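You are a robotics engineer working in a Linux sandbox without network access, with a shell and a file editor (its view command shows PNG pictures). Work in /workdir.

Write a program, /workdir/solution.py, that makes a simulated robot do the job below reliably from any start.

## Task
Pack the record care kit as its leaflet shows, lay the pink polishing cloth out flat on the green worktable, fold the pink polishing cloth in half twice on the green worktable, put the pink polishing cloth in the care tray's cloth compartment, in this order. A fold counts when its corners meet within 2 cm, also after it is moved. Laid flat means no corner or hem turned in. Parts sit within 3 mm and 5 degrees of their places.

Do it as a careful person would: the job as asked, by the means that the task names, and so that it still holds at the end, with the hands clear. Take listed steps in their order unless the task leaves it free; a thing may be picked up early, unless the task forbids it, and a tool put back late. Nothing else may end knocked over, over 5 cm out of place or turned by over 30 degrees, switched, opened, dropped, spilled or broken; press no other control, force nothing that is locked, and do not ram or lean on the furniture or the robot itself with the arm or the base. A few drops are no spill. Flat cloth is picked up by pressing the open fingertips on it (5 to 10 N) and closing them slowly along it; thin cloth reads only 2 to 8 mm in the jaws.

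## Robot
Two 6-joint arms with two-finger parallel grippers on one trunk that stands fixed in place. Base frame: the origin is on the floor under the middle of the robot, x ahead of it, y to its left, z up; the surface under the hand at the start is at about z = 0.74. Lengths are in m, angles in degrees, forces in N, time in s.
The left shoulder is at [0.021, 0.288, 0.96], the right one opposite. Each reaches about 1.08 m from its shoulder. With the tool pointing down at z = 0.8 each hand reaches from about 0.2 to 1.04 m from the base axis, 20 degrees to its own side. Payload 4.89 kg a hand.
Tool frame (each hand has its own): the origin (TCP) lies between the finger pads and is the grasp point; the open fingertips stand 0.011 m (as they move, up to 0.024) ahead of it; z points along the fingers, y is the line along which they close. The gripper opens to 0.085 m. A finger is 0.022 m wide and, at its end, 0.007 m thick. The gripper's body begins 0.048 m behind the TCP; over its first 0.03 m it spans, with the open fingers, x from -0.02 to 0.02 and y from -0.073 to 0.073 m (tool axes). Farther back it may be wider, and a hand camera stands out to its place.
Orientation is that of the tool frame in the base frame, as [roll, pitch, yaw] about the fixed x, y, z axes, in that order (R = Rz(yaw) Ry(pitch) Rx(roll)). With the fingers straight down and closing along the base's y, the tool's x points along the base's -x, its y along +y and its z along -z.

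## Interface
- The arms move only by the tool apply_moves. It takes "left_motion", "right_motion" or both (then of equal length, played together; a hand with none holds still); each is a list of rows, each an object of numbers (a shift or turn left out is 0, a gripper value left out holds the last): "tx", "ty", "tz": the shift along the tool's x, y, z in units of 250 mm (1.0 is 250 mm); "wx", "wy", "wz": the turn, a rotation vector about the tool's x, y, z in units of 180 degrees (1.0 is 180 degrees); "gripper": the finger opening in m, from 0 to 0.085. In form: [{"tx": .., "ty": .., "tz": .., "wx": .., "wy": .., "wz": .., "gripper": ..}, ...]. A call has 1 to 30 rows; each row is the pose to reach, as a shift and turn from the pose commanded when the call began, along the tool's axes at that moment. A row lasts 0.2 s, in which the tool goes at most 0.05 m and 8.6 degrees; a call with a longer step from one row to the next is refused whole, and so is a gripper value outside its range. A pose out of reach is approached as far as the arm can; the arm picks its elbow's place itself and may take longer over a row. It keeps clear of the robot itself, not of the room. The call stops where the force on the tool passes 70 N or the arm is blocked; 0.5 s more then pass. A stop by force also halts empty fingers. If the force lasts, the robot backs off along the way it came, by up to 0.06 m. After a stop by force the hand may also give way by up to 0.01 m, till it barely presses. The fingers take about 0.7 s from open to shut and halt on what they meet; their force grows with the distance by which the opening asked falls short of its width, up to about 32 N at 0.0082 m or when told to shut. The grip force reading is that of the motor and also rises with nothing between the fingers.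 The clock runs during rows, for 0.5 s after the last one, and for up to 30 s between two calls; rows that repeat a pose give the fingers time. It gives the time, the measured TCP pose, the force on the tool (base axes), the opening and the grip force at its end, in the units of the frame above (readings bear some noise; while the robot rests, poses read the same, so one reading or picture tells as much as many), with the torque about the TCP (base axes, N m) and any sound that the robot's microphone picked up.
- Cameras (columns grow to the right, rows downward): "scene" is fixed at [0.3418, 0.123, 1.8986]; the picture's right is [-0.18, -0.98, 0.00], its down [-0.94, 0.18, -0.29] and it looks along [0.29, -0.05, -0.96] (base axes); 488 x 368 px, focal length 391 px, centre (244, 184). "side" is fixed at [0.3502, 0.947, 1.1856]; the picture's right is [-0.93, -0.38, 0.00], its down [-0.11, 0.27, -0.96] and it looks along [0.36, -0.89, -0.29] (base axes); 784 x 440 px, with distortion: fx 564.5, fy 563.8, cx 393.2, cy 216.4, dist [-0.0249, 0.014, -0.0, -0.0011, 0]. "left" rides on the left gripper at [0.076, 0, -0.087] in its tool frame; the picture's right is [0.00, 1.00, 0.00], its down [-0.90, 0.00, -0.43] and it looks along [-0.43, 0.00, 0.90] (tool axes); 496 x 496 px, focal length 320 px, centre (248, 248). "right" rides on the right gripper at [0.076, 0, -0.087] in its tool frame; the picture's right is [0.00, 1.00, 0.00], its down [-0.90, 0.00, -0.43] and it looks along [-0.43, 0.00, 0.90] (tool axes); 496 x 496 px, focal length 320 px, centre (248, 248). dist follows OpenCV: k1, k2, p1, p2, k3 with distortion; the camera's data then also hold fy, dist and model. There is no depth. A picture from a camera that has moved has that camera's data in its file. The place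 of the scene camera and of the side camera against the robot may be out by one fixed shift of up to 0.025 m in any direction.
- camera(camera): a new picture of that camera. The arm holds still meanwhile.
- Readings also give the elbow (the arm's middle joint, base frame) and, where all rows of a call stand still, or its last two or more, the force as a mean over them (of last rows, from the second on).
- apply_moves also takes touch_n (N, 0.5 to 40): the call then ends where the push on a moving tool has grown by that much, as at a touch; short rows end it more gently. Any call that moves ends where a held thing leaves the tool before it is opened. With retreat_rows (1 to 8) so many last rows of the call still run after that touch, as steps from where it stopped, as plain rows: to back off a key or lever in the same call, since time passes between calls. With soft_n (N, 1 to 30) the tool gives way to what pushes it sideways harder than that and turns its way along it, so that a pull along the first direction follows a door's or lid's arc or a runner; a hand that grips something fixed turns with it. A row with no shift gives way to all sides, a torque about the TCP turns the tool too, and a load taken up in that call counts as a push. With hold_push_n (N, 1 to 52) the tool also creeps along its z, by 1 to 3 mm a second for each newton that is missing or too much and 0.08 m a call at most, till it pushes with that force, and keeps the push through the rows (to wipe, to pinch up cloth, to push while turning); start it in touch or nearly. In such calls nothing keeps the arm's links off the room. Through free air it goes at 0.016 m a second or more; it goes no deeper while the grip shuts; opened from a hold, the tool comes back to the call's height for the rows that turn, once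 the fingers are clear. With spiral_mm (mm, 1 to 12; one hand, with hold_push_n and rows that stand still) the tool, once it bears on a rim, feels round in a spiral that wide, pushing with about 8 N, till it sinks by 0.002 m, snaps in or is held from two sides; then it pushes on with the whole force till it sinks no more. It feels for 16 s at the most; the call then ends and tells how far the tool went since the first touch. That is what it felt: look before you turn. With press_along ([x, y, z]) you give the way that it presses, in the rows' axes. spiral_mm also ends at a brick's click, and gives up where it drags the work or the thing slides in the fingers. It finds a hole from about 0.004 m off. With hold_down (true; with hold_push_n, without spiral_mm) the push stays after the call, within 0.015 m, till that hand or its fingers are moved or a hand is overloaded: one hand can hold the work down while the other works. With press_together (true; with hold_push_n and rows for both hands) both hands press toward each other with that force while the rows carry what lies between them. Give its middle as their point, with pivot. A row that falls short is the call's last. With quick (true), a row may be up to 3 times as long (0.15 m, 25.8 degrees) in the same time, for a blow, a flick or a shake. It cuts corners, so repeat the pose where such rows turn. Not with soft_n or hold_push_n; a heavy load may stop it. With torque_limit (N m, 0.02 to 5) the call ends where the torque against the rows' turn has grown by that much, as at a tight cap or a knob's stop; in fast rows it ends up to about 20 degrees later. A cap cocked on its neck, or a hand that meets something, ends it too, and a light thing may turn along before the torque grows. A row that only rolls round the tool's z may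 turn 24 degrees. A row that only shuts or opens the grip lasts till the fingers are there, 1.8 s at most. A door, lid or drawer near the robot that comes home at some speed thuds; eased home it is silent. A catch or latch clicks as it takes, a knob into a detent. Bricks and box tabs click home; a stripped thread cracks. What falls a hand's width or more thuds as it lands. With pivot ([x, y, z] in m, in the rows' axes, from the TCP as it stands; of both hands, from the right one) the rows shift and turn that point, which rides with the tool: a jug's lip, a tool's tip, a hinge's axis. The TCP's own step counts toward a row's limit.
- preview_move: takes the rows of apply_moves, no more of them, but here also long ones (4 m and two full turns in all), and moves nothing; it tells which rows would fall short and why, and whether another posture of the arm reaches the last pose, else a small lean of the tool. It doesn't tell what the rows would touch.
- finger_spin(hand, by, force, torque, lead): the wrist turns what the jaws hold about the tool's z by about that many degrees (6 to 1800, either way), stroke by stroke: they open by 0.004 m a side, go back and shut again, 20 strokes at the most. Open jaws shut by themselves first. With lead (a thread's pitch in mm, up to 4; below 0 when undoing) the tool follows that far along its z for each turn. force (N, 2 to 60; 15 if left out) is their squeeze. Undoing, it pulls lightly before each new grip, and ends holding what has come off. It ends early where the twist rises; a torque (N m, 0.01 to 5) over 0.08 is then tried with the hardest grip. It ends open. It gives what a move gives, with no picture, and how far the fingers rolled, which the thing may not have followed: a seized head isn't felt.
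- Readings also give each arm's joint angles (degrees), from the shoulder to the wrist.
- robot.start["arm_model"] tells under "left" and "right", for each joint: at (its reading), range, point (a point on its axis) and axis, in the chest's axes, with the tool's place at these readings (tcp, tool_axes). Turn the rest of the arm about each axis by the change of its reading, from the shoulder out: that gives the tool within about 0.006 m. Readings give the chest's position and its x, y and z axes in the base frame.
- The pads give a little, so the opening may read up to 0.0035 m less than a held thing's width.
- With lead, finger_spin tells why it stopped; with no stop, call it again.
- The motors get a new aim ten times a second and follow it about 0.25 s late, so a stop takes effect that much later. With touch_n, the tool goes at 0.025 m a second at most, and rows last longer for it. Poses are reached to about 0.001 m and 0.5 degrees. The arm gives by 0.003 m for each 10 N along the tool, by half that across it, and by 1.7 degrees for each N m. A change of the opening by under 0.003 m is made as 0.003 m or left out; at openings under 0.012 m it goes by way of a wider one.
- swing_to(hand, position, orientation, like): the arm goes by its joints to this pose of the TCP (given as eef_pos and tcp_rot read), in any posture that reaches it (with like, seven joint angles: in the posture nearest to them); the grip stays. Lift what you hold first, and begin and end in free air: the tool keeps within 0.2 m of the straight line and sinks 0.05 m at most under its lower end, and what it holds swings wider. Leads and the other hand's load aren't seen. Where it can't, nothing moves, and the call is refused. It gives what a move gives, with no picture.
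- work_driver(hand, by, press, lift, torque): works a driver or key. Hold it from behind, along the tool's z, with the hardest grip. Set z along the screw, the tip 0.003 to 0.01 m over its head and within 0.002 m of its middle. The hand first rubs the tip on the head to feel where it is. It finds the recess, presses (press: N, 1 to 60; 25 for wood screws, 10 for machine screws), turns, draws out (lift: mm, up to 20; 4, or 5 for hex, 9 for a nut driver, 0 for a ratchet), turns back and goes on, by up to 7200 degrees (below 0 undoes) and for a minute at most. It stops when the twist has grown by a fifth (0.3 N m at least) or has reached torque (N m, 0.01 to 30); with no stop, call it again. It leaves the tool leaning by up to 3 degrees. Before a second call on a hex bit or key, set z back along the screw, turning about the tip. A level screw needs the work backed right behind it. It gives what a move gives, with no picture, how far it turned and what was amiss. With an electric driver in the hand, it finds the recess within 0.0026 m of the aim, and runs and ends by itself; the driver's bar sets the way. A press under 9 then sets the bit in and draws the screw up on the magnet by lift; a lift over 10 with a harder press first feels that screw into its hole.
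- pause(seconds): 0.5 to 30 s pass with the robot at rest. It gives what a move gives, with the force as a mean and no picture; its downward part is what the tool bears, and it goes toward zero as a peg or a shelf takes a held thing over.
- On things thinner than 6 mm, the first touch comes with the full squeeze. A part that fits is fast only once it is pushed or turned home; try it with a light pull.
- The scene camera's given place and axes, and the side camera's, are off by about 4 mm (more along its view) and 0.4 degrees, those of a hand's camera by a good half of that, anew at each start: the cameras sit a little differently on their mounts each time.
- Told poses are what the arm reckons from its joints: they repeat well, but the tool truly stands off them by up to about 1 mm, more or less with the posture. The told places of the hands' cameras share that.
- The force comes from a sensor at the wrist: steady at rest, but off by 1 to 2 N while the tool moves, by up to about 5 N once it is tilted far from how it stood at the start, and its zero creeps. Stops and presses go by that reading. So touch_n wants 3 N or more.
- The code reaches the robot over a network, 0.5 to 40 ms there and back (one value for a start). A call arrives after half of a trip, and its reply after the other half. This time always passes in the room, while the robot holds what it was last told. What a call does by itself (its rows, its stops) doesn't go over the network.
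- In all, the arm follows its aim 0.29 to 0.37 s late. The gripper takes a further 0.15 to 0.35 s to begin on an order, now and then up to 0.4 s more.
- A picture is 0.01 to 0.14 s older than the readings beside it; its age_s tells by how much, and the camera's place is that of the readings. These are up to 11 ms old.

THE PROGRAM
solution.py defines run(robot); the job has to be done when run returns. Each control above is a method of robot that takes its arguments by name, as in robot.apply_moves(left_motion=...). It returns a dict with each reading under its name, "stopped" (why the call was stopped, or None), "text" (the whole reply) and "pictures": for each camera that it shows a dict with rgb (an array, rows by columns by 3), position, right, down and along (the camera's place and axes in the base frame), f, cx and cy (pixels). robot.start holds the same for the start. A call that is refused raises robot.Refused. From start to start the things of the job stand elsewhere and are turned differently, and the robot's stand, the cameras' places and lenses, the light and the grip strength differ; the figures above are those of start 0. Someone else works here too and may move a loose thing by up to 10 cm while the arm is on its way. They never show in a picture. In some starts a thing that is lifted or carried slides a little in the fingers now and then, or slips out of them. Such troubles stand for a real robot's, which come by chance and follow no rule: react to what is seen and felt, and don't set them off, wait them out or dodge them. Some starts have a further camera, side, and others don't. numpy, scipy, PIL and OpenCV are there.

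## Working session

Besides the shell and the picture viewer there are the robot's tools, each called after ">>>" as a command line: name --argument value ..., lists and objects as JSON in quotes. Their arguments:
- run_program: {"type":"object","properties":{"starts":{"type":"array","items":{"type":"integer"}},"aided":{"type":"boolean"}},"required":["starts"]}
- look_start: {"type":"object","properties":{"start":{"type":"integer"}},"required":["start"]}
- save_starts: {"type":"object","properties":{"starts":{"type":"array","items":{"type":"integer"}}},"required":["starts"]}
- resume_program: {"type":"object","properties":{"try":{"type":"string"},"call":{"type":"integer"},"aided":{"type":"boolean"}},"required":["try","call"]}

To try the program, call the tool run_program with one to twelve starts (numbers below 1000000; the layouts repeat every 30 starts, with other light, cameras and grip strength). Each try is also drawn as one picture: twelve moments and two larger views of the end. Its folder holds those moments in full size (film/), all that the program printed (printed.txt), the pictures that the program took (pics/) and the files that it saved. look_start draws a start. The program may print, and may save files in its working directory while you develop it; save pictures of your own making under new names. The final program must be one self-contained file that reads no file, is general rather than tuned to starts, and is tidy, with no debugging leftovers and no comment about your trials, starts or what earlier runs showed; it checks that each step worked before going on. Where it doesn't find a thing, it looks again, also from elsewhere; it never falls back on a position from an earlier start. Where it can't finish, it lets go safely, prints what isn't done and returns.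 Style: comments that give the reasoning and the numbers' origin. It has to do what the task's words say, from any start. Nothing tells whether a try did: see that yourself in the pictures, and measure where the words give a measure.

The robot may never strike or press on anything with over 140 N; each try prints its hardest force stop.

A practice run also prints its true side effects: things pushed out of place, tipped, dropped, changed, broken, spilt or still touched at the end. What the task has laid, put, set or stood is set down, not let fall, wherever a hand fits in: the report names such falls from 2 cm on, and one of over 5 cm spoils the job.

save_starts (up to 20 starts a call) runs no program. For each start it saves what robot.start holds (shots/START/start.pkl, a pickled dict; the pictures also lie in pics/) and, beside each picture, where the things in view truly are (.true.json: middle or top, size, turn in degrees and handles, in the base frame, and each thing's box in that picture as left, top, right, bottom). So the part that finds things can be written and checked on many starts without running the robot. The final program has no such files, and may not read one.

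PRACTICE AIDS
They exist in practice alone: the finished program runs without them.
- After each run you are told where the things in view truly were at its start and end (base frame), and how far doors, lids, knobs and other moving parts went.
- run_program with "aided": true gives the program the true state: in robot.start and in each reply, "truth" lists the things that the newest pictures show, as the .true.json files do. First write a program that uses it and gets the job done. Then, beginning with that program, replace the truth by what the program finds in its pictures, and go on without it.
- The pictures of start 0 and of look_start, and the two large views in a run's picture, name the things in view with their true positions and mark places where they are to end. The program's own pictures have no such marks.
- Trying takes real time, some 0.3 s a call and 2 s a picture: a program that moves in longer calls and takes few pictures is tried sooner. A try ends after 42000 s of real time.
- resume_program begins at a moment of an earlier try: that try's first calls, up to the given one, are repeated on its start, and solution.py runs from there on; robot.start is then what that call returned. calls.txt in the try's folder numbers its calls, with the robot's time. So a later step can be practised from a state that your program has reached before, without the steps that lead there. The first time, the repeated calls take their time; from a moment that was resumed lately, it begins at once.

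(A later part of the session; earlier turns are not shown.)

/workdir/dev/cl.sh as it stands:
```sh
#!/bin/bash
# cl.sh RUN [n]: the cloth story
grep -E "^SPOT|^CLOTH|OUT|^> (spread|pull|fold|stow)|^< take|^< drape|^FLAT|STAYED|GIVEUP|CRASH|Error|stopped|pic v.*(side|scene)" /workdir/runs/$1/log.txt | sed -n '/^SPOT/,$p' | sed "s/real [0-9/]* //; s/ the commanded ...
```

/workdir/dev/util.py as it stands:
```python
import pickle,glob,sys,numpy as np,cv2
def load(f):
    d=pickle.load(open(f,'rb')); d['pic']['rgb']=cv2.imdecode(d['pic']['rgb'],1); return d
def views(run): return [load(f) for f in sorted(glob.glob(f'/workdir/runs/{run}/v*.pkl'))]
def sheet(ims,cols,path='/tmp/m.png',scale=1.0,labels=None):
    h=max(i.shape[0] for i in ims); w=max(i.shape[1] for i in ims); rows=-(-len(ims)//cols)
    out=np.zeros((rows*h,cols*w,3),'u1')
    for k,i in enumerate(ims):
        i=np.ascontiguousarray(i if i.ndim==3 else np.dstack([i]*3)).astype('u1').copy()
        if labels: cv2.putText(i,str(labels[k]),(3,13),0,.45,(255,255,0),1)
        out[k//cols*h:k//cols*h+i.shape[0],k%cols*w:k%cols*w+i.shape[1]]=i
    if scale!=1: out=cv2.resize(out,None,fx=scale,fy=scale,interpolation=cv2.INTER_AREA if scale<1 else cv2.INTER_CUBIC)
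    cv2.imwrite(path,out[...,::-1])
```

```bash
cd /workdir; cat src/00_head.py src/10_arms.py src/60_outline.py src/50_bench.py
```

```text
"""Pack the record care kit, lay the polishing cloth flat, fold it twice and stow it.

Lengths are in metres and angles in degrees; poses are 4 x 4 matrices in the base frame.
"""
import collections
import copy
import functools
import itertools

import cv2
import numpy as np
from scipy import ndimage, optimize
from scipy.spatial.transform import Rotation

HANDS = ("left", "right")
OTHER = {"left": "right", "right": "left"}
UP = np.array([0.0, 0.0, 1.0])


class GiveUp(Exception):
    """A step cannot be finished; the message says what is left undone."""


# ------------------------------------------------------------------------------------------------
# Geometry
# ------------------------------------------------------------------------------------------------

def unit(vector):
    vector = np.asarray(vector, float)
    return vector / np.maximum(np.linalg.norm(vector, axis=-1, keepdims=True), 1e-12)


def dist(a, b):
    return np.linalg.norm(np.asarray(a) - np.asarray(b), axis=-1)


def wrap(angle, period=360.0):
    return (angle + period / 2) % period - period / 2


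def bearing(vector):
    return np.degrees(np.arctan2(vector[1], vector[0]))


def toward(angle):
    """The level unit vector with that bearing, as (x, y)."""
    return np.array([np.cos(np.radians(angle)), np.sin(np.radians(angle))])


def spin(axis, angle):
    return Rotation.from_rotvec(unit(axis) * np.radians(angle)).as_matrix()


def angle_between(a, b):
    return np.degrees(np.arccos(np.clip(unit(a) @ unit(b), -1.0, 1.0)))


def swing(a, b):
    """The smallest rotation that takes direction a to direction b."""
    axis = np.cross(a, b)
    return spin(axis if np.linalg.norm(axis) > 1e-9 else [1, 0, 0], angle_between(a, b))


def pose(position, rotation=np.eye(3)):
    result = np.eye(4)
    result[:3, :3], result[:3, 3] = rotation, position
    return result


def shifted(frame, shift):
    return pose(frame[:3, 3] + shift, frame[:3, :3])


def at_height(frame, z):
    return pose([*frame[:2, 3], z], frame[:3, :3])


def apply(frame, points):
    return np.asarray(points) @ frame[:3, :3].T + frame[:3, 3]


def inverse(frame):
    return pose(-frame[:3, :3].T @ frame[:3, 3], frame[:3, :3].T)


def nudged(frame, change):
    """The frame shifted by change[:3] and turned about its own origin by the vector change[3:]."""
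    return pose(frame[:3, 3] + change[:3], Rotation.from_rotvec(change[3:]).as_matrix() @ frame[:3, :3])


def turn_between(a, b):
    return np.degrees(Rotation.from_matrix(a[:3, :3].T @ b[:3, :3]).magnitude())


# ------------------------------------------------------------------------------------------------
# Arms
# ------------------------------------------------------------------------------------------------

DOWN = np.diag([-1.0, 1.0, -1.0])   # fingers down, closing along y, camera on the robot's side
WIDE_OPEN = 0.085
WRIST_OFFSET = 0.133                # the wrist lies this far beside the arm's plane (arm_model)
WRIST_RANGE = 168.0                 # the last joint has +-175 degrees


def tool(position, yaw=0.0, lean=(0.0, 0.0)):
    """Fingers down, turned by yaw; lean is a level vector (degrees long) that the body tips toward."""
    return pose(position, spin([-lean[1], lean[0], 0], np.hypot(*lean)) @ spin(UP, yaw) @ DOWN)


def fingertip(opening):
    """How far the fingertips stand ahead of the TCP: 11 mm open, 24 mm shut, on a 57 mm link's arc."""
    link = 0.05715
    return 0.024 - link * (0.9957 - np.sqrt(1 - ((opening / 2 - 0.0053) / link) ** 2))


class Arms:
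    """Moves the hands through base-frame poses. Rows count from the last commanded pose, so that is kept."""

    def __init__(self, robot):
        self.robot = robot
        self.reply = robot.start
        self.axis = {hand: np.array(robot.start["arm_model"][hand]["point"][0][:2]) for hand in HANDS}
        self.aim = {hand: self.pose(hand) for hand in HANDS}

    def pose(self, hand):
        rotation = Rotation.from_euler("xyz", self.reply[hand + "_tcp_rot"], degrees=True)
        return pose(self.reply[hand + "_eef_pos"], rotation.as_matrix())

    def gap(self, hand):
        return self.reply[hand + "_finger_gap"]

    def force(self, hand):
        return np.array(self.reply[hand + "_ft_force"])

    def slack_yaw(self, hand, position):
        """The yaw at which the wrist's last joint is in the middle of its range there."""
        reach = np.asarray(position)[:2] - self.axis[hand]
        beside = np.degrees(np.arcsin(min(WRIST_OFFSET / np.linalg.norm(reach), 0.9)))
        return bearing(reach) + (beside if hand == "left" else -beside)

    def split(self, hand, frame):
        """A tool pose's lean (a rotation vector) and its yaw, unwrapped into the wrist's range."""
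        lean = swing(UP, -frame[:3, 2])
        middle = self.slack_yaw(hand, frame[:3, 3])
        yaw = bearing(-(lean.T @ frame[:3, 0]))
        return Rotation.from_matrix(lean).as_rotvec(), middle + wrap(yaw - middle)

    def wrist_allows(self, hand, frame):
        return abs(self.split(hand, frame)[1] - self.slack_yaw(hand, frame[:3, 3])) < WRIST_RANGE

    def rows_needed(self, hand, start, goal, step, turn):
        (lean_a, yaw_a), (lean_b, yaw_b) = self.split(hand, start), self.split(hand, goal)
        sweep = np.degrees(dist(lean_a, lean_b)), abs(yaw_b - yaw_a)
        angle = np.hypot(*sweep) + 0.4 * min(sweep)
        return max(1, int(np.ceil(max(dist(start[:3, 3], goal[:3, 3]) / step, angle / turn))))

    def line(self, hand, start, goal, count):
        """Poses on the straight way to the goal; the yaw goes round the way that the wrist can."""
        (lean_a, yaw_a), (lean_b, yaw_b) = self.split(hand, start), self.split(hand, goal)
        return [pose(start[:3, 3] + s * (goal[:3, 3] - start[:3, 3]),
                     Rotation.from_rotvec(lean_a + s * (lean_b - lean_a)).as_matrix()
                     @ spin(UP, yaw_a + s * (yaw_b - yaw_a)) @ DOWN)
                for s in np.arange(1, count + 1) / count]

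    def route(self, goals, step=0.048, turn=8.2):
        """For each hand, poses through its list of goals; both hands reach each goal together."""
        goals = {hand: way if isinstance(way, list) else [way] for hand, way in goals.items()}
        tracks = {hand: [self.aim[hand]] for hand in goals}
        for leg in zip(*goals.values()):
            count = max(self.rows_needed(hand, tracks[hand][-1], goal, step, turn)
                        for hand, goal in zip(goals, leg))
            for hand, goal in zip(goals, leg):
                tracks[hand] += self.line(hand, tracks[hand][-1], goal, count)
        return {hand: track[1:] for hand, track in tracks.items()}

    def rows(self, hand, track, openings=None):
        rows = []
        for index, frame in enumerate(track):
            change = inverse(self.aim[hand]) @ frame
            values = [*change[:3, 3] / 0.25, *Rotation.from_matrix(change[:3, :3]).as_rotvec() / np.pi]
            rows.append(dict(zip(("tx", "ty", "tz", "wx", "wy", "wz"), map(float, values))))
            if openings is not None and openings[index] is not None:
                rows[-1]["gripper"] = float(np.clip(openings[index], 0.0, WIDE_OPEN))
        return rows

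    def play(self, tracks, grip=None, **options):
        """Run the tracks, a pose a row, and tell whether they were run to their end.

        grip gives a hand's opening: one value for all rows, or a list with one for each.
        """
        count = len(next(iter(tracks.values())))
        openings = {hand: value if isinstance(value, list) else [value] * count
                    for hand, value in (grip or {}).items()}
        for first in range(0, count, 30):
            chunk = slice(first, first + 30)
            motions = {hand + "_motion": self.rows(hand, track[chunk], openings.get(hand, [None] * count)[chunk])
                       for hand, track in tracks.items()}
            self.reply = self.robot.apply_moves(**motions, **options)
            goals = {hand: track[chunk][-1] for hand, track in tracks.items()}
            # A row that falls short ends the call without notice, so the poses are compared.
            arrived = not self.reply["stopped"] and all(
                dist(self.pose(hand)[:3, 3], goal[:3, 3]) < 0.006 and turn_between(self.pose(hand), goal) < 3
                for hand, goal in goals.items())
            # The commanded pose is never told. Readings scatter round it by 0.5 mm, so after a plain
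            # move it is put halfway between goal and reading, and errors die away instead of adding up.
            for hand, goal in goals.items():
                plain = arrived and "hold_push_n" not in options
                self.aim[hand] = self.line(hand, goal, self.pose(hand), 2)[0] if plain else self.pose(hand)
            if not arrived:
                return False
        return True

    def move(self, grip=None, step=0.048, turn=8.2, settle=0, options=None, **goals):
        """Straight moves through the given poses (left=..., right=...), then `settle` rows at rest."""
        tracks = {hand: track + track[-1:] * settle for hand, track in self.route(goals, step, turn).items()}
        return self.play(tracks, grip, **(options or {}))

    def travel(self, grip=None, **goals):
        """A brisk move through free air, with a row at rest so that a picture can follow."""
        return self.move(grip, step=0.075, turn=20.0, settle=1, options={"quick": True}, **goals)

    def set_grip(self, **openings):
        return self.play({hand: [self.aim[hand]] for hand in openings}, openings)

    def can_reach(self, **goals):
        """Whether the hands would get through these poses, by the robot's own preview."""
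        tracks = self.route(goals, step=0.25, turn=60.0)
        reply = self.robot.preview_move(**{hand + "_motion": self.rows(hand, track)
                                           for hand, track in tracks.items()})
        return not any("fall short" in key for key in reply)


# ------------------------------------------------------------------------------------------------
# Seeing the cloth
# ------------------------------------------------------------------------------------------------

# tip: where its two flanks meet; out: its bisector, pointing off the cloth; merit: 1 for a true, flat corner.
Corner = collections.namedtuple("Corner", "tip out merit")


def left_of(vector):
    return np.stack([-vector[..., 1], vector[..., 0]], -1)


def pink_in(view):
    red, green, blue = np.moveaxis(view.smooth + 10, -1, 0)
    return (red > 1.3 * green) & (blue > 0.95 * green) & (red > 1.15 * blue) & (view.clear > 0)


class Outline:
    """The outline of the pink cloth in a view, as points 1 mm apart, anticlockwise on a level plane.

    The cloth is plain, and neither hems nor layers show on it, so all is read from this outline.
    """

    def __init__(self, view, pixels, z):
        points = view.on_plane(pixels, z)[:, :2]
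        self.area = cv2.contourArea(points.astype(np.float32), oriented=True)
        order = slice(None, None, 1 if self.area > 0 else -1)
        points, self.area = points[order], abs(self.area)
        real = view.sample(cv2.erode(view.clear, np.ones((7, 7)), borderValue=0), pixels[order]) > 0.99
        points = ndimage.gaussian_filter1d(points, 1.0, axis=0, mode="wrap")
        run = np.concatenate([[0], np.cumsum(dist(points[1:], points[:-1]))])
        marks = np.arange(0, run[-1], 0.001)
        self.points = np.column_stack([np.interp(marks, run, values) for values in points.T])
        self.real = np.interp(marks, run, real) > 0.99      # false along the fingers and the picture's border
        self.middle = (self.points.min(0) + self.points.max(0)) / 2

    @classmethod
    def find(cls, view, z=TABLE_Z + 0.002):
        """The largest pink patch in the view, or None. The kit's red and purple parts are far smaller."""
        pink = ndimage.binary_opening(ndimage.binary_fill_holes(pink_in(view)), iterations=1)
        borders, _ = cv2.findContours(pink.astype(np.uint8), cv2.RETR_EXTERNAL, cv2.CHAIN_APPROX_NONE)
        outlines = [cls(view, border[:, 0].astype(float), z) for border in borders if len(border) > 100]
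        return max((outline for outline in outlines if outline.area > 0.003), key=lambda o: o.area, default=None)

    def flank(self, index, way, length=30):
        """The straight line that leaves that point, as (a point on it, its direction, how far it wavers)."""
        points = self.points.take(index + way * np.arange(5, length), 0, mode="wrap")
        middle = points.mean(0)
        direction = np.linalg.svd(points - middle, full_matrices=False)[2][0]
        direction *= np.sign(direction @ (points[-1] - points[0]))
        return middle, direction, ((points - middle) @ left_of(direction)).std()

    def corners(self):
        """The pointed places, best first. Square, sharp ones with straight flanks are most likely true corners."""
        back, ahead = (unit(np.roll(self.points, shift, 0) - self.points) for shift in (18, -18))
        bend = np.degrees(np.arctan2((left_of(-back) * ahead).sum(1), (-back * ahead).sum(1)))
        seen = ndimage.minimum_filter1d(self.real, 41, mode="wrap")
        found = []
        for index in np.flatnonzero((bend == ndimage.maximum_filter1d(bend, 31, mode="wrap")) & (bend > 35) & seen):
            (p, a, waver_a), (q, b, waver_b) = self.flank(index, -1), self.flank(index, 1)
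            angle, out = angle_between(a, b), -unit(a + b)
            near = self.points.take(index + np.arange(-10, 11), 0, mode="wrap")
            tip = near[(near @ out).argmax()]
            blunt = 0.02
            if 30 < angle < 150:
                crossing = p + a * ((q - p) @ left_of(b)) / (a @ left_of(b))
                blunt = dist(crossing, tip)
                tip = crossing if blunt < 0.005 else tip
            doubt = ((angle - 90) / 18) ** 2 + (blunt / 0.005) ** 2 + ((waver_a + waver_b) / 0.0015) ** 2
            found.append(Corner(tip, out, 1 / (1 + doubt)))
        return sorted(found, key=lambda corner: -corner.merit)

    def quad(self):
        """The four outermost points, anticlockwise, for a cloth that lies as a rectangle."""
        box = cv2.boxPoints(cv2.minAreaRect((1000 * self.points).astype(np.float32)))
        outward = toward(bearing(box[1] - box[0]) + 45 + 90 * np.arange(4)).T
        tips = self.points[(self.points @ outward.T).argmax(0)]
        return tips + 0.0015 * outward       # blur rounds off that much

    def axis(self, near):
        """The direction of that pair of its sides which runs nearest to the given one."""
        sides = np.roll(self.quad(), -1, 0) - self.quad()
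        ways = unit([sides[0] - sides[2], sides[1] - sides[3], sides[2] - sides[0], sides[3] - sides[1]])
        return ways[(ways @ near).argmax()]

    def edge(self, out):
        """The middle of the side that faces that way: its outermost point within a finger's width."""
        quad = self.quad()
        middle = quad[np.argsort(quad @ out)[2:]].mean(0)
        offsets = self.points - middle
        return middle + out * (offsets[abs(offsets @ left_of(out)) < 0.011] @ out).max()

    def span(self, way):
        return np.ptp(self.points @ way)


# ------------------------------------------------------------------------------------------------
# What is known of the bench
# ------------------------------------------------------------------------------------------------

SAFE_Z = 0.89                       # the TCP's height at which shut fingers pass over the tall bottle
PARKED = {"left": tool([0.40, 0.60, 1.05]), "right": tool([0.42, -0.45, 1.05])}
TRAY_MET = 0.35                     # a true fit meets about 0.7 of the tray's borders, a false one under 0.2


def overlook(point, height, yaw=0.0, lean=12.0):
    """A tool pose whose camera is that high over the table and has the point clear of the fingers."""
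    frame = tool(np.zeros(3), yaw, lean * toward(yaw))
    eye = np.array([*(np.asarray(point)[:2] - 0.03 * height * toward(yaw)), TABLE_Z + height])
    return shifted(frame, eye - apply(frame, CAMERA_IN_TOOL[:3, 3]))


@functools.lru_cache(maxsize=None)
def hand_points(opening):
    """Points over the gripper, its camera and the wrist, for clearance checks; the first 60 are on a fingertip."""
    weights = np.array([np.prod(np.where(list(itertools.product((0, 1), repeat=3)), mix, 1 - np.array(mix)), 1)
                        for mix in itertools.product((0, 0.33, 0.67, 1), (0, 0.25, 0.5, 0.75, 1), (0, 0.5, 1))])
    camera = [(x, y, z) for z in (-0.072, -0.125) for x in (0.04, 0.10) for y in (-0.028, 0.028)]
    wrist = [(x, y, z) for z in (-0.16, -0.30) for x in (-0.06, 0.06) for y in (-0.06, 0.06)]
    return np.vstack([weights @ block for block in [*hand_blocks(opening), np.array(camera), np.array(wrist)]])


class Bench:
    """The tray and the parts as last seen, and the cameras that see them."""

    def __init__(self, robot):
        self.robot = robot
        self.arms = Arms(robot)
        self.mount = {hand: np.eye(4) for hand in HANDS}
        self.tray = None
        self.loose = {}             # part -> frame
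        self.packed = []
        self.wide_views = []

    def look(self, hand):
        picture = self.robot.camera(camera=hand)["pictures"][hand]
        return View(picture, self.mount[hand], self.arms.gap(hand))

    def view_from(self, hand, frame):
        """Go there over the top of everything, and take a picture."""
        here = self.arms.aim[hand]
        way = [at_height(here, SAFE_Z)] if here[2, 3] < SAFE_Z - 0.005 else []
        self.arms.travel(**{hand: way + [frame]})
        return self.look(hand)

    def places(self):
        return {**self.loose, **{part: self.tray @ part.pocket for part in self.packed}}

    def clearance(self, points, but=None):
        """The least distance of these points from the parts and the tray."""
        local = apply(inverse(self.tray), points)
        foam, cloth = (outside(size, local - [x, 0, 0]) for x, size in (FOAM_BAY, CLOTH_BAY))
        walls = np.maximum(outside(TRAY_SIZE, local), -np.minimum(foam, cloth))
        least = min(block_distance(across, local[:, 2] - top).min()
                    for across, top in ((walls, TRAY_TOP), (foam, FOAM_TOP), (cloth, POCKET_FLOOR)))
        for part, frame in self.places().items():
            near = points[dist(points, part.middle(frame)) < np.hypot(part.radius, part.height / 2) + 0.03]
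            if part is not but and len(near):
                least = min(least, part.distance(apply(inverse(frame), near)).min())
        return least

    def without_parts(self, view, extra=()):
        """A copy of the view in which the known parts block the sight."""
        other = copy.copy(view)
        other.clear = view.clear.copy()
        for part, frame in [*self.places().items(), *extra]:
            other.hide(apply(frame, part.edge))
        return other

    def track_tray(self, views, held=()):
        """Bring the tray's place up to date, searching if it has been moved; False if it isn't to be seen."""
        def fit_from(frame):
            self.tray = frame
            return refine_tray(frame, [self.without_parts(view, held) for view in views], self.packed)[::2]

        before = self.tray
        fits = [] if before is None else [fit_from(before)]
        if not fits or fits[0][1] < 1.5 * TRAY_MET:
            fits.append(fit_from(search_tray(views, self.packed, before)))
        frame, met = max(fits, key=lambda fit: fit[1])
        # In deep shade few borders are met; then it does if the search comes out at the old place.
        seen = met > TRAY_MET or (before is not None and dist(fits[1][0][:3, 3], before[:3, 3]) < 0.003)
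        self.tray = frame if seen else before
        return seen

    def calibrate(self, hand, far_views):
        """A hand camera sits some millimetres off its told place, more than the pockets' 1 mm of play.

        Seen from three sides, the tray gives its own place and the camera's seat together.
        """
        for _ in range(3):
            middle = apply(self.tray, [FOAM_BAY[0], 0, 0])[:2]
            slack = self.arms.slack_yaw(hand, middle)
            views = [self.view_from(hand, tool([*(middle + 0.04 * toward(slack + yaw)), z], slack + yaw))
                     for yaw, z in ((-100, 0.90), (5, 0.95), (110, 0.89))]
            frame, mount, met = refine_tray(self.tray, views + far_views, self.packed, mount=self.mount[hand])
            if min(refine_tray(frame, [view], self.packed, reaches=(2,))[2] for view in views) > TRAY_MET:
                self.tray, self.mount[hand] = frame, mount
                return
            # The views disagree, so the tray was moved meanwhile.
            for view in views + far_views:
                view.frame = view.told @ self.mount[hand]
            far_views = [self.view_from(hand, overlook(middle, 0.42))]
            self.track_tray(far_views)
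        raise GiveUp("the tray could not be measured")

    def overview(self, round_number=0):
        """Views of the right half of the table from high up; each further round stands elsewhere."""
        offset = 0.07 * toward(137 * round_number) * (round_number > 0)
        middle = np.array([0.53, -0.20]) if self.tray is None else self.tray[:2, 3] - [0.08, 0]
        spots = [middle + offset + [0, y] for y in (-0.14, 0.03, 0.20, 0.37)[:3 + (round_number > 0)]]
        spots.sort(key=lambda spot: spot[1] * np.sign(middle[1] - self.arms.aim["right"][1, 3] + 1e-6))
        self.wide_views = [self.view_from("right", overlook(spot, 0.42)) for spot in spots]
        return self.wide_views

    def take_stock(self):
        """Find the tray, calibrate the right camera on it and find the parts."""
        self.arms.travel(grip={hand: WIDE_OPEN for hand in HANDS}, left=PARKED["left"],
                         right=overlook([0.53, -0.34], 0.42))
        for round_number in range(4):
            views = self.overview(round_number)
            if self.track_tray(views):
                self.calibrate("right", views)
                self.loose = search_parts(KIT, views, self.tray, {})
                return
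        raise GiveUp("the tray was not found")

    def recheck(self, views):
        """Drop what these views should show and don't, and look in them for what is missing."""
        for part, frame in list(self.loose.items()):
            shown = [view for view in views if view.sees(view.project(apply(frame, part.edge))).mean() > 0.8]
            if shown:
                score, frame = slide(part, [frame], shown, square_of_shifts(0.004, 0.001))[0]
                if likeness(part, frame, shown)[0] < DOUBTFUL:
                    del self.loose[part]
        missing = [part for part in KIT if part not in self.places()]
        if missing:
            self.loose.update(search_parts(missing, views, self.tray, self.places()))

    def is_seated(self, part, views):
        """Whether the views show the part down in its pocket; one on the rim stands 10 mm higher."""
        home = self.tray @ part.pocket
        frame = refine(part.seated, home, views, (0, 1) if part.round else (0, 1, 5), (4, 3, 2))
        return (dist(frame[:3, 3], home[:3, 3]) < 0.0025 and turn_between(frame, home) < 4
                and likeness(part.seated, frame, views)[0] > DOUBTFUL)

    def hunt(self, part):
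        """Search the table and the tray for a lost part, from new places each time."""
        for round_number in range(4):
            views = self.overview(round_number)
            self.track_tray(views)
            self.recheck(views)
            if part not in self.loose:
                self.loose.update(search_parts([part], views, self.tray, self.places(), on_tray=True))
            if part in self.loose:
                return
        raise GiveUp(f"the {part.name} was not found")
```

```bash
cd /workdir; for s in 6 2; do echo == $s; dev/cl.sh 034_start$s 1,70 190; done; grep -n "stopped" runs/034_start6/log.txt | cut -c1-250 | head -20
```

```text
== 6
SPOT [0.69 0.21] 0.88 [0.57, -0.18, 0.74]
CLOTH see 667,485,1 661,384,1 722,296,1 547,360,1 open 0.33 top 56 d 101 107 186 173 x 197 116
  OUT sides [198. 180. 141. 106.] area 0.308 True corners 547,361:0.70*3 721,298:0.70*2 669,492:0.34*0 703,456:0.31 627,242:0.22 692,333:0.08
> pull ([0.721 0.298],[ 0.992 -0.123],0.7022)
< take  -> True
 [29] pic v011 scene pull:([0.721 0.298],[ 0.992 -
CLOTH letgo 759,288,5 650,292,1 585,82,10 530,280,1 open 0.42 top 36 d 109 220 206 229 x 270 121
CLOTH see 759,288,4 650,292,1 622,81,11 529,280,1 open 0.43 top 35 d 109 213 220 230 x 248 122
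  OUT sides [115. 215. 118. 249.] area 0.407 True corners 530,280:0.73*3 648,325:0.32 618,83:0.25*2 694,323:0.10 757,287:0.08*0
> spread {left,right},{left,right},[-1. -0.]
< take  -> True
 [43] pic v013 scene spread:{left,right},{left,right
CLOTH letgo 764,330,11 763,98,44 764,94,240 751,297,231 open 0.19 top 248 d 234 196 204 223 x 329 273
CLOTH see 775,329,7 819,95,14 773,85,30 724,306,1 open 0.39 top 38 d 238 50 228 56 x 245 232
  OUT sides [211.  90. 233.  71.] area 0.378 True corners 780,80:0.23*2 841,104:0.18 728,309:0.16*3 775,332:0.12*0 815,311:0.11 739,123:0.11
> spread {left,right},{left,right},[-1. -0.]
 [57] apply 4  t 108.5 stopped in row 4 (right hand): the force on the tool passed its limit at 78 N (the readings are from after the stop); 
< take  -> False
 [58] pic v016 scene spread:{left,right},{left,right
CLOTH letgo 776,330,6 819,91,1 771,85,34 721,306,1 open 0.4 top 41 d 243 59 229 60 x 247 236
CLOTH see 778,329,5 815,90,11 762,81,28 714,309,1 open 0.42 top 40 d 242 56 235 67 x 250 241
  OUT sides [103. 241.  77. 217.] area 0.425 True corners 840,102:0.34 818,315:0.22 769,75:0.19*2 824,90:0.18*1 778,328:0.12*0 723,315:0.09*3
> pull ([0.84  0.102],[ 0.957 -0.291],0.3372)
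> pull ([0.84  0.102],[ 0.957 -0.291],0.3372)
> pull ([0.818 0.315],[0.561 0.828],0.2213)
> pull ([0.824 0.09 ],[ 0.225 -0.974],0.1822)
> pull ([0.723 0.315],[-0.415  0.91 ],0.0917)
< take  -> True
 [71] pic v018 side pull:([0.723 0.315],[-0.415  
CLOTH hanging 839,311,162 819,361,78 780,324,188 828,327,378 open 0.18 top 392 d 100 122 196 217 x 66 302
< drape (left),[-0.707 -0.707],0.3243,0.02 -> True
 [73] pic v019 scene pull:([0.723 0.315],[-0.415  
CLOTH letgo 711,179,1 768,342,1 712,183,1 584,83,11 open 0.49 top 30 d 173 169 163 160 x 4 318
CLOTH see 711,179,1 768,342,1 712,183,1 586,72,1 open 0.51 top 30 d 173 169 168 165 x 4 326
  OUT sides [131. 276.  65. 261.] area 0.511 True corners 767,340:0.23*1 671,320:0.18 807,218:0.18 594,65:0.11*3
> pull ([0.767 0.34 ],[0.458 0.889],0.2316)
< take  -> True
 [85] pic v021 side pull:([0.767 0.34 ],[0.458 0.
CLOTH hanging 814,351,151 826,327,397 789,303,186 822,341,65 open 0.14 top 399 d 247 216 131 87 x 64 332
< drape (left),[-0.707 -0.707],0.3243,0.02 -> True
 [87] pic v022 scene pull:([0.767 0.34 ],[0.458 0.
CLOTH letgo 709,238,1 583,84,29 668,200,1 755,277,3 open 0.49 top 33 d 201 147 116 60 x 56 260
CLOTH see 709,238,1 563,90,1 668,200,1 755,277,3 open 0.52 top 32 d 208 152 116 60 x 56 268
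  OUT sides [137. 292.  26. 264.] area 0.509 True corners 564,91:0.66*1 814,188:0.30 777,322:0.26
> spread {left,right},{left,right},[-1. -0.]
< take  -> True
 [101] pic v024 scene spread:{left,right},{left,right
CLOTH letgo 810,223,70 783,71,243 837,268,120 853,308,260 open 0.22 top 275 d 232 238 146 213 x 72 248
 [102] apply 5 {'touch_n': 6} t 206.6 stopped in row 4 (left hand): the force on the tool changed by as much as was asked; the commanded pose now lies on the row's line, as far along as the 
CLOTH see 769,237,1 780,81,1 819,284,5 787,318,1 open 0.45 top 46 d 156 207 47 83 x 69 237
  OUT sides [194. 133. 250.  91.] area 0.448 True corners 744,331:0.52 878,316:0.45 807,378:0.35 781,84:0.32*1 863,123:0.14
> spread {left,right},{left,right},[-1. -0.]
< take  -> False
 [113] pic v027 scene spread:{left,right},{left,right
CLOTH letgo 769,237,1 780,81,1 819,284,5 787,318,1 open 0.45 top 46 d 156 207 47 83 x 69 237
 [114] apply 1 {'touch_n': 6} t 222.3 stopped in row 1 (right hand): the force on the tool changed by as much as was asked; the commanded pose now lies on the row's line, as far along as the
CLOTH see 769,237,1 780,81,1 819,284,5 787,318,1 open 0.45 top 47 d 156 207 47 83 x 69 237
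  OUT sides [193. 132. 249.  92.] area 0.448 True corners 743,331:0.47 878,315:0.40 780,84:0.33*1 807,379:0.29 863,123:0.16
> pull ([0.807 0.379],[-0.052  0.999],0.2923)
> pull ([0.878 0.315],[0.79  0.613],0.4038)
> pull ([0.807 0.379],[-0.052  0.999],0.2923)
> pull ([0.743 0.331],[-0.799  0.601],0.4683)
< take  -> True
 [129] pic v030 side pull:([0.743 0.331],[-0.799  
CLOTH hanging 814,386,156 857,302,179 861,370,314 840,380,287 open 0.17 top 411 d 97 151 36 134 x 166 134
< drape (left),[-0.707 -0.707],0.3243,0.02 -> True
 [131] pic v031 scene pull:([0.743 0.331],[-0.799  
CLOTH letgo 728,243,1 798,167,1 656,136,16 684,166,10 open 0.46 top 44 d 103 146 41 89 x 130 114
CLOTH see 728,242,1 798,166,1 658,137,16 686,167,5 open 0.47 top 39 d 103 144 42 86 x 127 112
  OUT sides [160. 133. 154. 230.] area 0.470 True corners 709,303:0.76 798,171:0.55*1 599,243:0.37 766,243:0.27 581,84:0.09 590,126:0.02
== 2
SPOT [0.765 0.39 ] 0.985 [0.77, -0.13, 0.74]
CLOTH see 818,485,1 821,392,1 855,278,1 720,408,1 open 0.3 top 61 d 93 119 187 125 x 210 102
  OUT sides [159. 144.  86. 196.] area 0.297 True corners 717,411:0.66*3 853,280:0.63*2 868,469:0.46 780,258:0.23 822,495:0.11*0 801,454:0.08
> pull ([0.717 0.411],[-0.611  0.792],0.6622)
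< take  -> True
 [29] pic v011 scene pull:([0.717 0.411],[-0.611  
CLOTH letgo 785,472,5 824,404,1 859,290,1 664,268,4 open 0.47 top 41 d 78 119 196 237 x 197 210
CLOTH see 785,472,6 824,404,1 859,290,1 633,273,1 open 0.51 top 39 d 79 119 227 250 x 197 232
  OUT sides [102. 251. 164. 196.] area 0.485 True corners 857,293:0.71*2 749,502:0.61 825,403:0.11*1 632,279:0.09*3 823,436:0.08 813,338:0.06
> pull ([0.857 0.293],[ 0.998 -0.062],0.7076)
< take  -> True
 [41] pic v013 scene pull:([0.857 0.293],[ 0.998 -
CLOTH letgo 836,540,21 985,484,135 894,462,350 972,479,130 open 0.16 top 350 d 196 234 234 185 x 343 15
CLOTH see 831,531,1 923,450,1 896,452,25 913,417,7 open 0.26 top 58 d 123 36 43 141 x 105 35
  OUT sides [181.  62. 195.  43.] area 0.242 True corners 875,399:0.67 853,590:0.39 797,585:0.24 914,519:0.22 907,419:0.22*3 919,456:0.21*1
> pull ([0.875 0.399],[-0.105 -0.994],0.6737)
< take  -> True
 [56] pic v016 scene pull:([0.875 0.399],[-0.105 -
CLOTH letgo 779,484,1 741,251,1 735,252,15 684,264,1 open 0.29 top 56 d 236 15 54 240 x 237 58
CLOTH see 779,484,1 742,251,1 737,250,13 696,259,1 open 0.3 top 56 d 236 13 44 240 x 238 47
  OUT sides [233.  59. 201.  86.] area 0.289 True corners 738,254:0.45*2 656,261:0.29 780,306:0.16 775,489:0.13*0
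> pull ([0.738 0.254],[ 0.265 -0.964],0.4489)
< take  -> True
 [68] pic v018 scene pull:([0.738 0.254],[ 0.265 -
CLOTH letgo 920,577,95 930,495,171 880,476,346 907,466,191 open 0.13 top 366 d 112 183 158 147 x 273 42
CLOTH see 884,549,-49 918,495,1 878,480,12 846,464,1 open 0.21 top 74 d 81 44 37 106 x 92 78
  OUT sides [139.  57. 118.  95.] area 0.197 True corners 929,575:0.81 882,620:0.50 811,494:0.39 944,504:0.19 843,470:0.07*3 908,472:0.07
> pull ([0.811 0.494],[-0.962 -0.273],0.3866)
< take  -> True
 [83] pic v021 scene pull:([0.811 0.494],[-0.962 -
CLOTH letgo 732,445,1 780,355,1 777,321,1 683,274,1 open 0.28 top 67 d 102 34 105 178 x 132 126
CLOTH see 732,445,1 780,355,1 778,320,1 689,269,1 open 0.28 top 66 d 102 35 103 181 x 133 125
  OUT sides [144.  94. 112. 173.] area 0.266 True corners 728,447:0.91*0 805,375:0.67 712,269:0.54 794,324:0.49 681,453:0.33 665,270:0.30
> pull ([0.728 0.447],[0.796 0.605],0.905)
< take  -> True
 [95] pic v023 scene pull:([0.728 0.447],[0.796 0.
CLOTH letgo 883,502,348 817,495,143 951,567,19 833,510,131 open 0.12 top 355 d 215 196 172 223 x 342 25
CLOTH see 866,502,19 854,579,7 909,525,-78 883,509,2 open 0.15 top 60 d 79 115 86 25 x 109 76
  OUT sides [ 85.  74. 109.  99.] area 0.151 True corners 872,510:0.70*0 849,582:0.51*1 986,579:0.44 914,621:0.36 923,497:0.21
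> pull ([0.849 0.582],[-0.983  0.185],0.5074)
< take  -> True
 [109] apply 13  t 215.3 stopped in row 13 (left hand): the held thing left the tool; 
 [110] pic v026 scene pull:([0.849 0.582],[-0.983  
CLOTH letgo 816,547,13 683,343,3 574,503,5 753,595,-93 open 0.67 top 23 d 244 194 224 132 x 246 279
CLOTH see 816,547,13 683,343,3 574,503,5 753,591,-94 open 0.66 top 23 d 244 194 223 132 x 246 275
  OUT sides [ 89. 237. 217. 250.] area 0.623 True corners 572,505:0.75*2 864,526:0.63 704,331:0.51 832,578:0.26 649,582:0.18 684,344:0.13*1
> pull ([0.572 0.505],[-0.991  0.131],0.7453)
< take  -> True
 [124] pic v029 scene pull:([0.572 0.505],[-0.991  
CLOTH letgo 925,554,45 839,518,207 877,510,359 864,478,147 open 0.15 top 367 d 187 157 215 141 x 321 76
CLOTH see 944,556,1 885,452,1 830,507,1 873,518,1 open 0.25 top 49 d 120 78 44 81 x 124 67
  OUT sides [111. 137. 109. 107.] area 0.251 True corners 915,437:0.58 861,572:0.25 833,508:0.24*2 850,538:0.15 991,507:0.13 886,597:0.10
> pull ([0.915 0.437],[ 0.063 -0.998],0.576)
> pull ([0.915 0.437],[ 0.063 -0.998],0.576)
> pull ([0.861 0.572],[-0.944  0.329],0.251)
< take  -> True
 [139] pic v032 scene pull:([0.861 0.572],[-0.944  
CLOTH letgo 837,483,151 951,603,37 892,529,106 907,509,298 open 0.19 top 325 d 201 117 194 165 x 85 281
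CLOTH see 866,511,2 969,582,-147 935,545,1 901,560,1 open 0.2 top 27 d 195 156 37 60 x 77 164
  OUT sides [ 97.  96.  98. 123.] area 0.179 True corners 999,576:0.46 949,626:0.42 856,616:0.31 943,520:0.11 865,516:0.11*0 847,558:0.03
> pull ([0.999 0.576],[0.878 0.479],0.4552)
> pull ([0.949 0.626],[0.663 0.749],0.4248)
> pull ([0.856 0.616],[-0.692  0.722],0.3054)
< take  -> False
 [153] pic v035 scene pull:([0.856 0.616],[-0.692  
CLOTH letgo 870,611,-702 962,491,-739 993,669,-716 883,700,-706 open 0.43 top -702 d 156 182 115 90 x 137 226
GIVEUP the cloth was not found
 [170] pic v042 scene 
CLOTH end 870,611,-702 962,491,-739 993,669,-716 883,700,-706 open 0.43 top -702 d 156 182 115 90 x 137 226
73: [57] apply 4  real 14/719 t 108.5 stopped in row 4 (right hand): the force on the tool passed its limit at 78 N (the readings are from after the stop); the commanded pose is now the measured one ('l', [0.7775, 0.3218, 0.7633], [177.1, 0.5, 114.2]
150: [102] apply 5 {'touch_n': 6} real 85/1453 t 206.6 stopped in row 4 (left hand): the force on the tool changed by as much as was asked; the commanded pose now lies on the row's line, as far along as the tool got ('l', [0.8383, 0.3457, 0.8676], [1
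168: [114] apply 1 {'touch_n': 6} real 4/1515 t 222.3 stopped in row 1 (right hand): the force on the tool changed by as much as was asked; the commanded pose now lies on the row's line, as far along as the tool got ('l', [0.7535, 0.325, 0.7884], [17
240: [159] apply 16 {'touch_n': 3} real 14/2282 t 318.4 stopped in row 5 (right hand): the force on the tool changed by as much as was asked; the commanded pose now lies on the row's line, as far along as the tool got ('l', [0.5222, 0.3288, 1.0479], 
244: [162] apply 22  real 59/2351 t 324.5 stopped in row 22 (right hand): the force on the tool passed its limit at 96 N (the readings are from after the stop); the commanded pose is now the measured one ('l', [0.7937, 0.3271, 0.7688], [-176.7, 2.1, 
271: [181] apply 5 {'touch_n': 6} real 94/2675 t 363.8 stopped in row 5 (right hand): the force on the tool changed by as much as was asked; the commanded pose now lies on the row's line, as far along as the tool got ('l', [0.7762, 0.3129, 0.783], [-
321: [212] apply 17 {'touch_n': 3} real 19/3121 t 419.9 stopped in row 3 (right hand): the force on the tool changed by as much as was asked; the commanded pose now lies on the row's line, as far along as the tool got ('l', [0.5231, 0.319, 1.0485], [
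325: [215] apply 22  real 71/3207 t 425.9 stopped in row 22 (left hand): the force on the tool passed its limit at 70 N (the readings are from after the stop); the commanded pose is now the measured one ('l', [0.7866, 0.3172, 0.7728], [179.3, -0.4, 4
329: [217] apply 1 {'touch_n': 6} real 9/3217 t 426.4 stopped in row 1 (right hand): the force on the tool passed its limit at 156 N (the readings are from after the stop); the commanded pose is now the measured one ('r', [0.7978, 0.1058, 0.7836], [-
```

```bash
cd /workdir/dev; cat sh.py; ls ../runs/034_start6/pics | head -60; python - <<'E'
import json,glob
for s in (6,2,0):
    t=json.load(open(glob.glob(f'/workdir/shots/{s}/pics/*scene.true.json')[0]))
    items = t if isinstance(t,list) else t.get('things',t)
    print(s)
    for it in (items if isinstance(items,list) else items.values()):
        print('  ',{k:v for k,v in it.items() if k in ('name','middle','top','size','turn')})
E
```

```text
import sys; from util import *
# sh.py cols scale run:n,n,n ...
cols=int(sys.argv[1]); sc=float(sys.argv[2]); ims=[];lab=[]
for a in sys.argv[3:]:
    r,ns=a.split(':')
    for n in ns.split(','):
        if '-' in n: rng=range(int(n.split('-')[0]),int(n.split('-')[1])+1)
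        else: rng=[int(n)]
        for k in rng:
            d=load(f'/workdir/runs/{r}/v{k:03d}.pkl'); ims.append(d['pic']['rgb']); lab.append(f"{r[4:]} v{k} {d['tag']}")
sheet(ims,cols,scale=sc,labels=lab)
000_left.json
000_left.png
000_right.json
000_right.png
000_scene.json
000_scene.png
000_side.json
000_side.png
003_right.json
003_right.png
005_right.json
005_right.png
008_right.json
008_right.png
010_right.json
010_right.png
012_right.json
012_right.png
015_right.json
015_right.png
019_left.json
019_left.png
021_left.json
021_left.png
024_left.json
024_left.png
026_left.json
026_left.png
036_scene.json
036_scene.png
042_left.json
042_left.png
053_scene.json
053_scene.png
062_right.json
062_right.png
066_left.json
066_left.png
072_scene.json
072_scene.png
079_left.json
079_left.png
088_side.json
088_side.png
091_scene.json
091_scene.png
096_left.json
096_left.png
105_side.json
105_side.png
108_scene.json
108_scene.png
113_left.json
113_left.png
124_scene.json
124_scene.png
131_left.json
131_left.png
133_left.json
133_left.png
6
   {'name': 'record care tray', 'size': [0.42, 0.19, 0.024]}
   {'name': 'blue cleaner bottle', 'size': [0.036, 0.036, 0.095]}
   {'name': 'orange cleaner bottle', 'size': [0.024, 0.024, 0.055]}
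   {'name': 'yellow stylus brush', 'size': [0.018, 0.018, 0.05]}
   {'name': 'silver record weight', 'size': [0.056, 0.056, 0.038]}
   {'name': 'black stylus scale', 'size': [0.066, 0.036, 0.022]}
   {'name': 'walnut record brush', 'size': [0.102, 0.034, 0.032]}
   {'name': 'green bubble level', 'size': [0.032, 0.032, 0.022]}
   {'name': 'brass spindle adapter', 'size': [0.038, 0.038, 0.032]}
   {'name': 'red stylus box', 'size': [0.04, 0.026, 0.026]}
   {'name': 'purple stylus gel pot', 'size': [0.042, 0.042, 0.026]}
   {'name': 'pink polishing cloth'}
   {'name': 'green worktable', 'top': [0.57, -0.18, 0.74], 'size': [1.38, 0.64]}
   {'name': "care tray's cloth compartment", 'top': [0.527, -0.079, 0.755], 'size': [0.164, 0.176]}
   {'name': 'beige work board', 'size': [0.44, 0.35, 0.009]}
   {'name': 'care kit leaflet', 'size': [0.42, 0.193, 0.265]}
2
   {'name': 'record care tray', 'size': [0.42, 0.19, 0.024]}
   {'name': 'blue cleaner bottle', 'size': [0.036, 0.036, 0.095]}
   {'name': 'orange cleaner bottle', 'size': [0.024, 0.024, 0.055]}
   {'name': 'yellow stylus brush', 'size': [0.018, 0.018, 0.05]}
   {'name': 'silver record weight', 'size': [0.056, 0.056, 0.038]}
   {'name': 'black stylus scale', 'size': [0.066, 0.036, 0.022]}
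   {'name': 'walnut record brush', 'size': [0.102, 0.034, 0.032]}
   {'name': 'green bubble level', 'size': [0.032, 0.032, 0.022]}
   {'name': 'brass spindle adapter', 'size': [0.038, 0.038, 0.032]}
   {'name': 'red stylus box', 'size': [0.04, 0.026, 0.026]}
   {'name': 'purple stylus gel pot', 'size': [0.042, 0.042, 0.026]}
   {'name': 'pink polishing cloth'}
   {'name': 'green worktable', 'top': [0.77, -0.13, 0.74], 'size': [1.38, 0.64]}
   {'name': "care tray's cloth compartment", 'top': [0.727, -0.029, 0.755], 'size': [0.164, 0.176]}
   {'name': 'beige work board', 'size': [0.44, 0.35, 0.009]}
0
   {'name': 'record care tray', 'size': [0.42, 0.19, 0.024]}
   {'name': 'blue cleaner bottle', 'size': [0.036, 0.036, 0.095]}
   {'name': 'orange cleaner bottle', 'size': [0.024, 0.024, 0.055]}
   {'name': 'yellow stylus brush', 'size': [0.018, 0.018, 0.05]}
   {'name': 'silver record weight', 'size': [0.056, 0.056, 0.038]}
   {'name': 'black stylus scale', 'size': [0.066, 0.036, 0.022]}
   {'name': 'walnut record brush', 'size': [0.102, 0.034, 0.032]}
   {'name': 'green bubble level', 'size': [0.032, 0.032, 0.022]}
   {'name': 'brass spindle adapter', 'size': [0.038, 0.038, 0.032]}
   {'name': 'red stylus box', 'size': [0.04, 0.026, 0.026]}
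   {'name': 'purple stylus gel pot', 'size': [0.042, 0.042, 0.026]}
   {'name': 'pink polishing cloth'}
   {'name': 'green worktable', 'top': [0.72, -0.18, 0.74], 'size': [1.38, 0.64]}
   {'name': "care tray's cloth compartment", 'top': [0.677, -0.079, 0.755], 'size': [0.164, 0.176]}
   {'name': 'beige work board', 'size': [0.44, 0.35, 0.009]}
```

```bash
cd /workdir/dev; python - <<'E'
from util import *
from PIL import Image
import numpy as np
R='/workdir/runs/034_start6/pics/'
ims=[np.array(Image.open(R+f).convert('RGB')) for f in ('000_scene.png','000_side.png','019_left.png','021_left.png','024_left.png','026_left.png')]
sheet(ims,3,scale=1.0,labels=['scene','side','19','21','24','26'])
E
```

```text
(no output)
```

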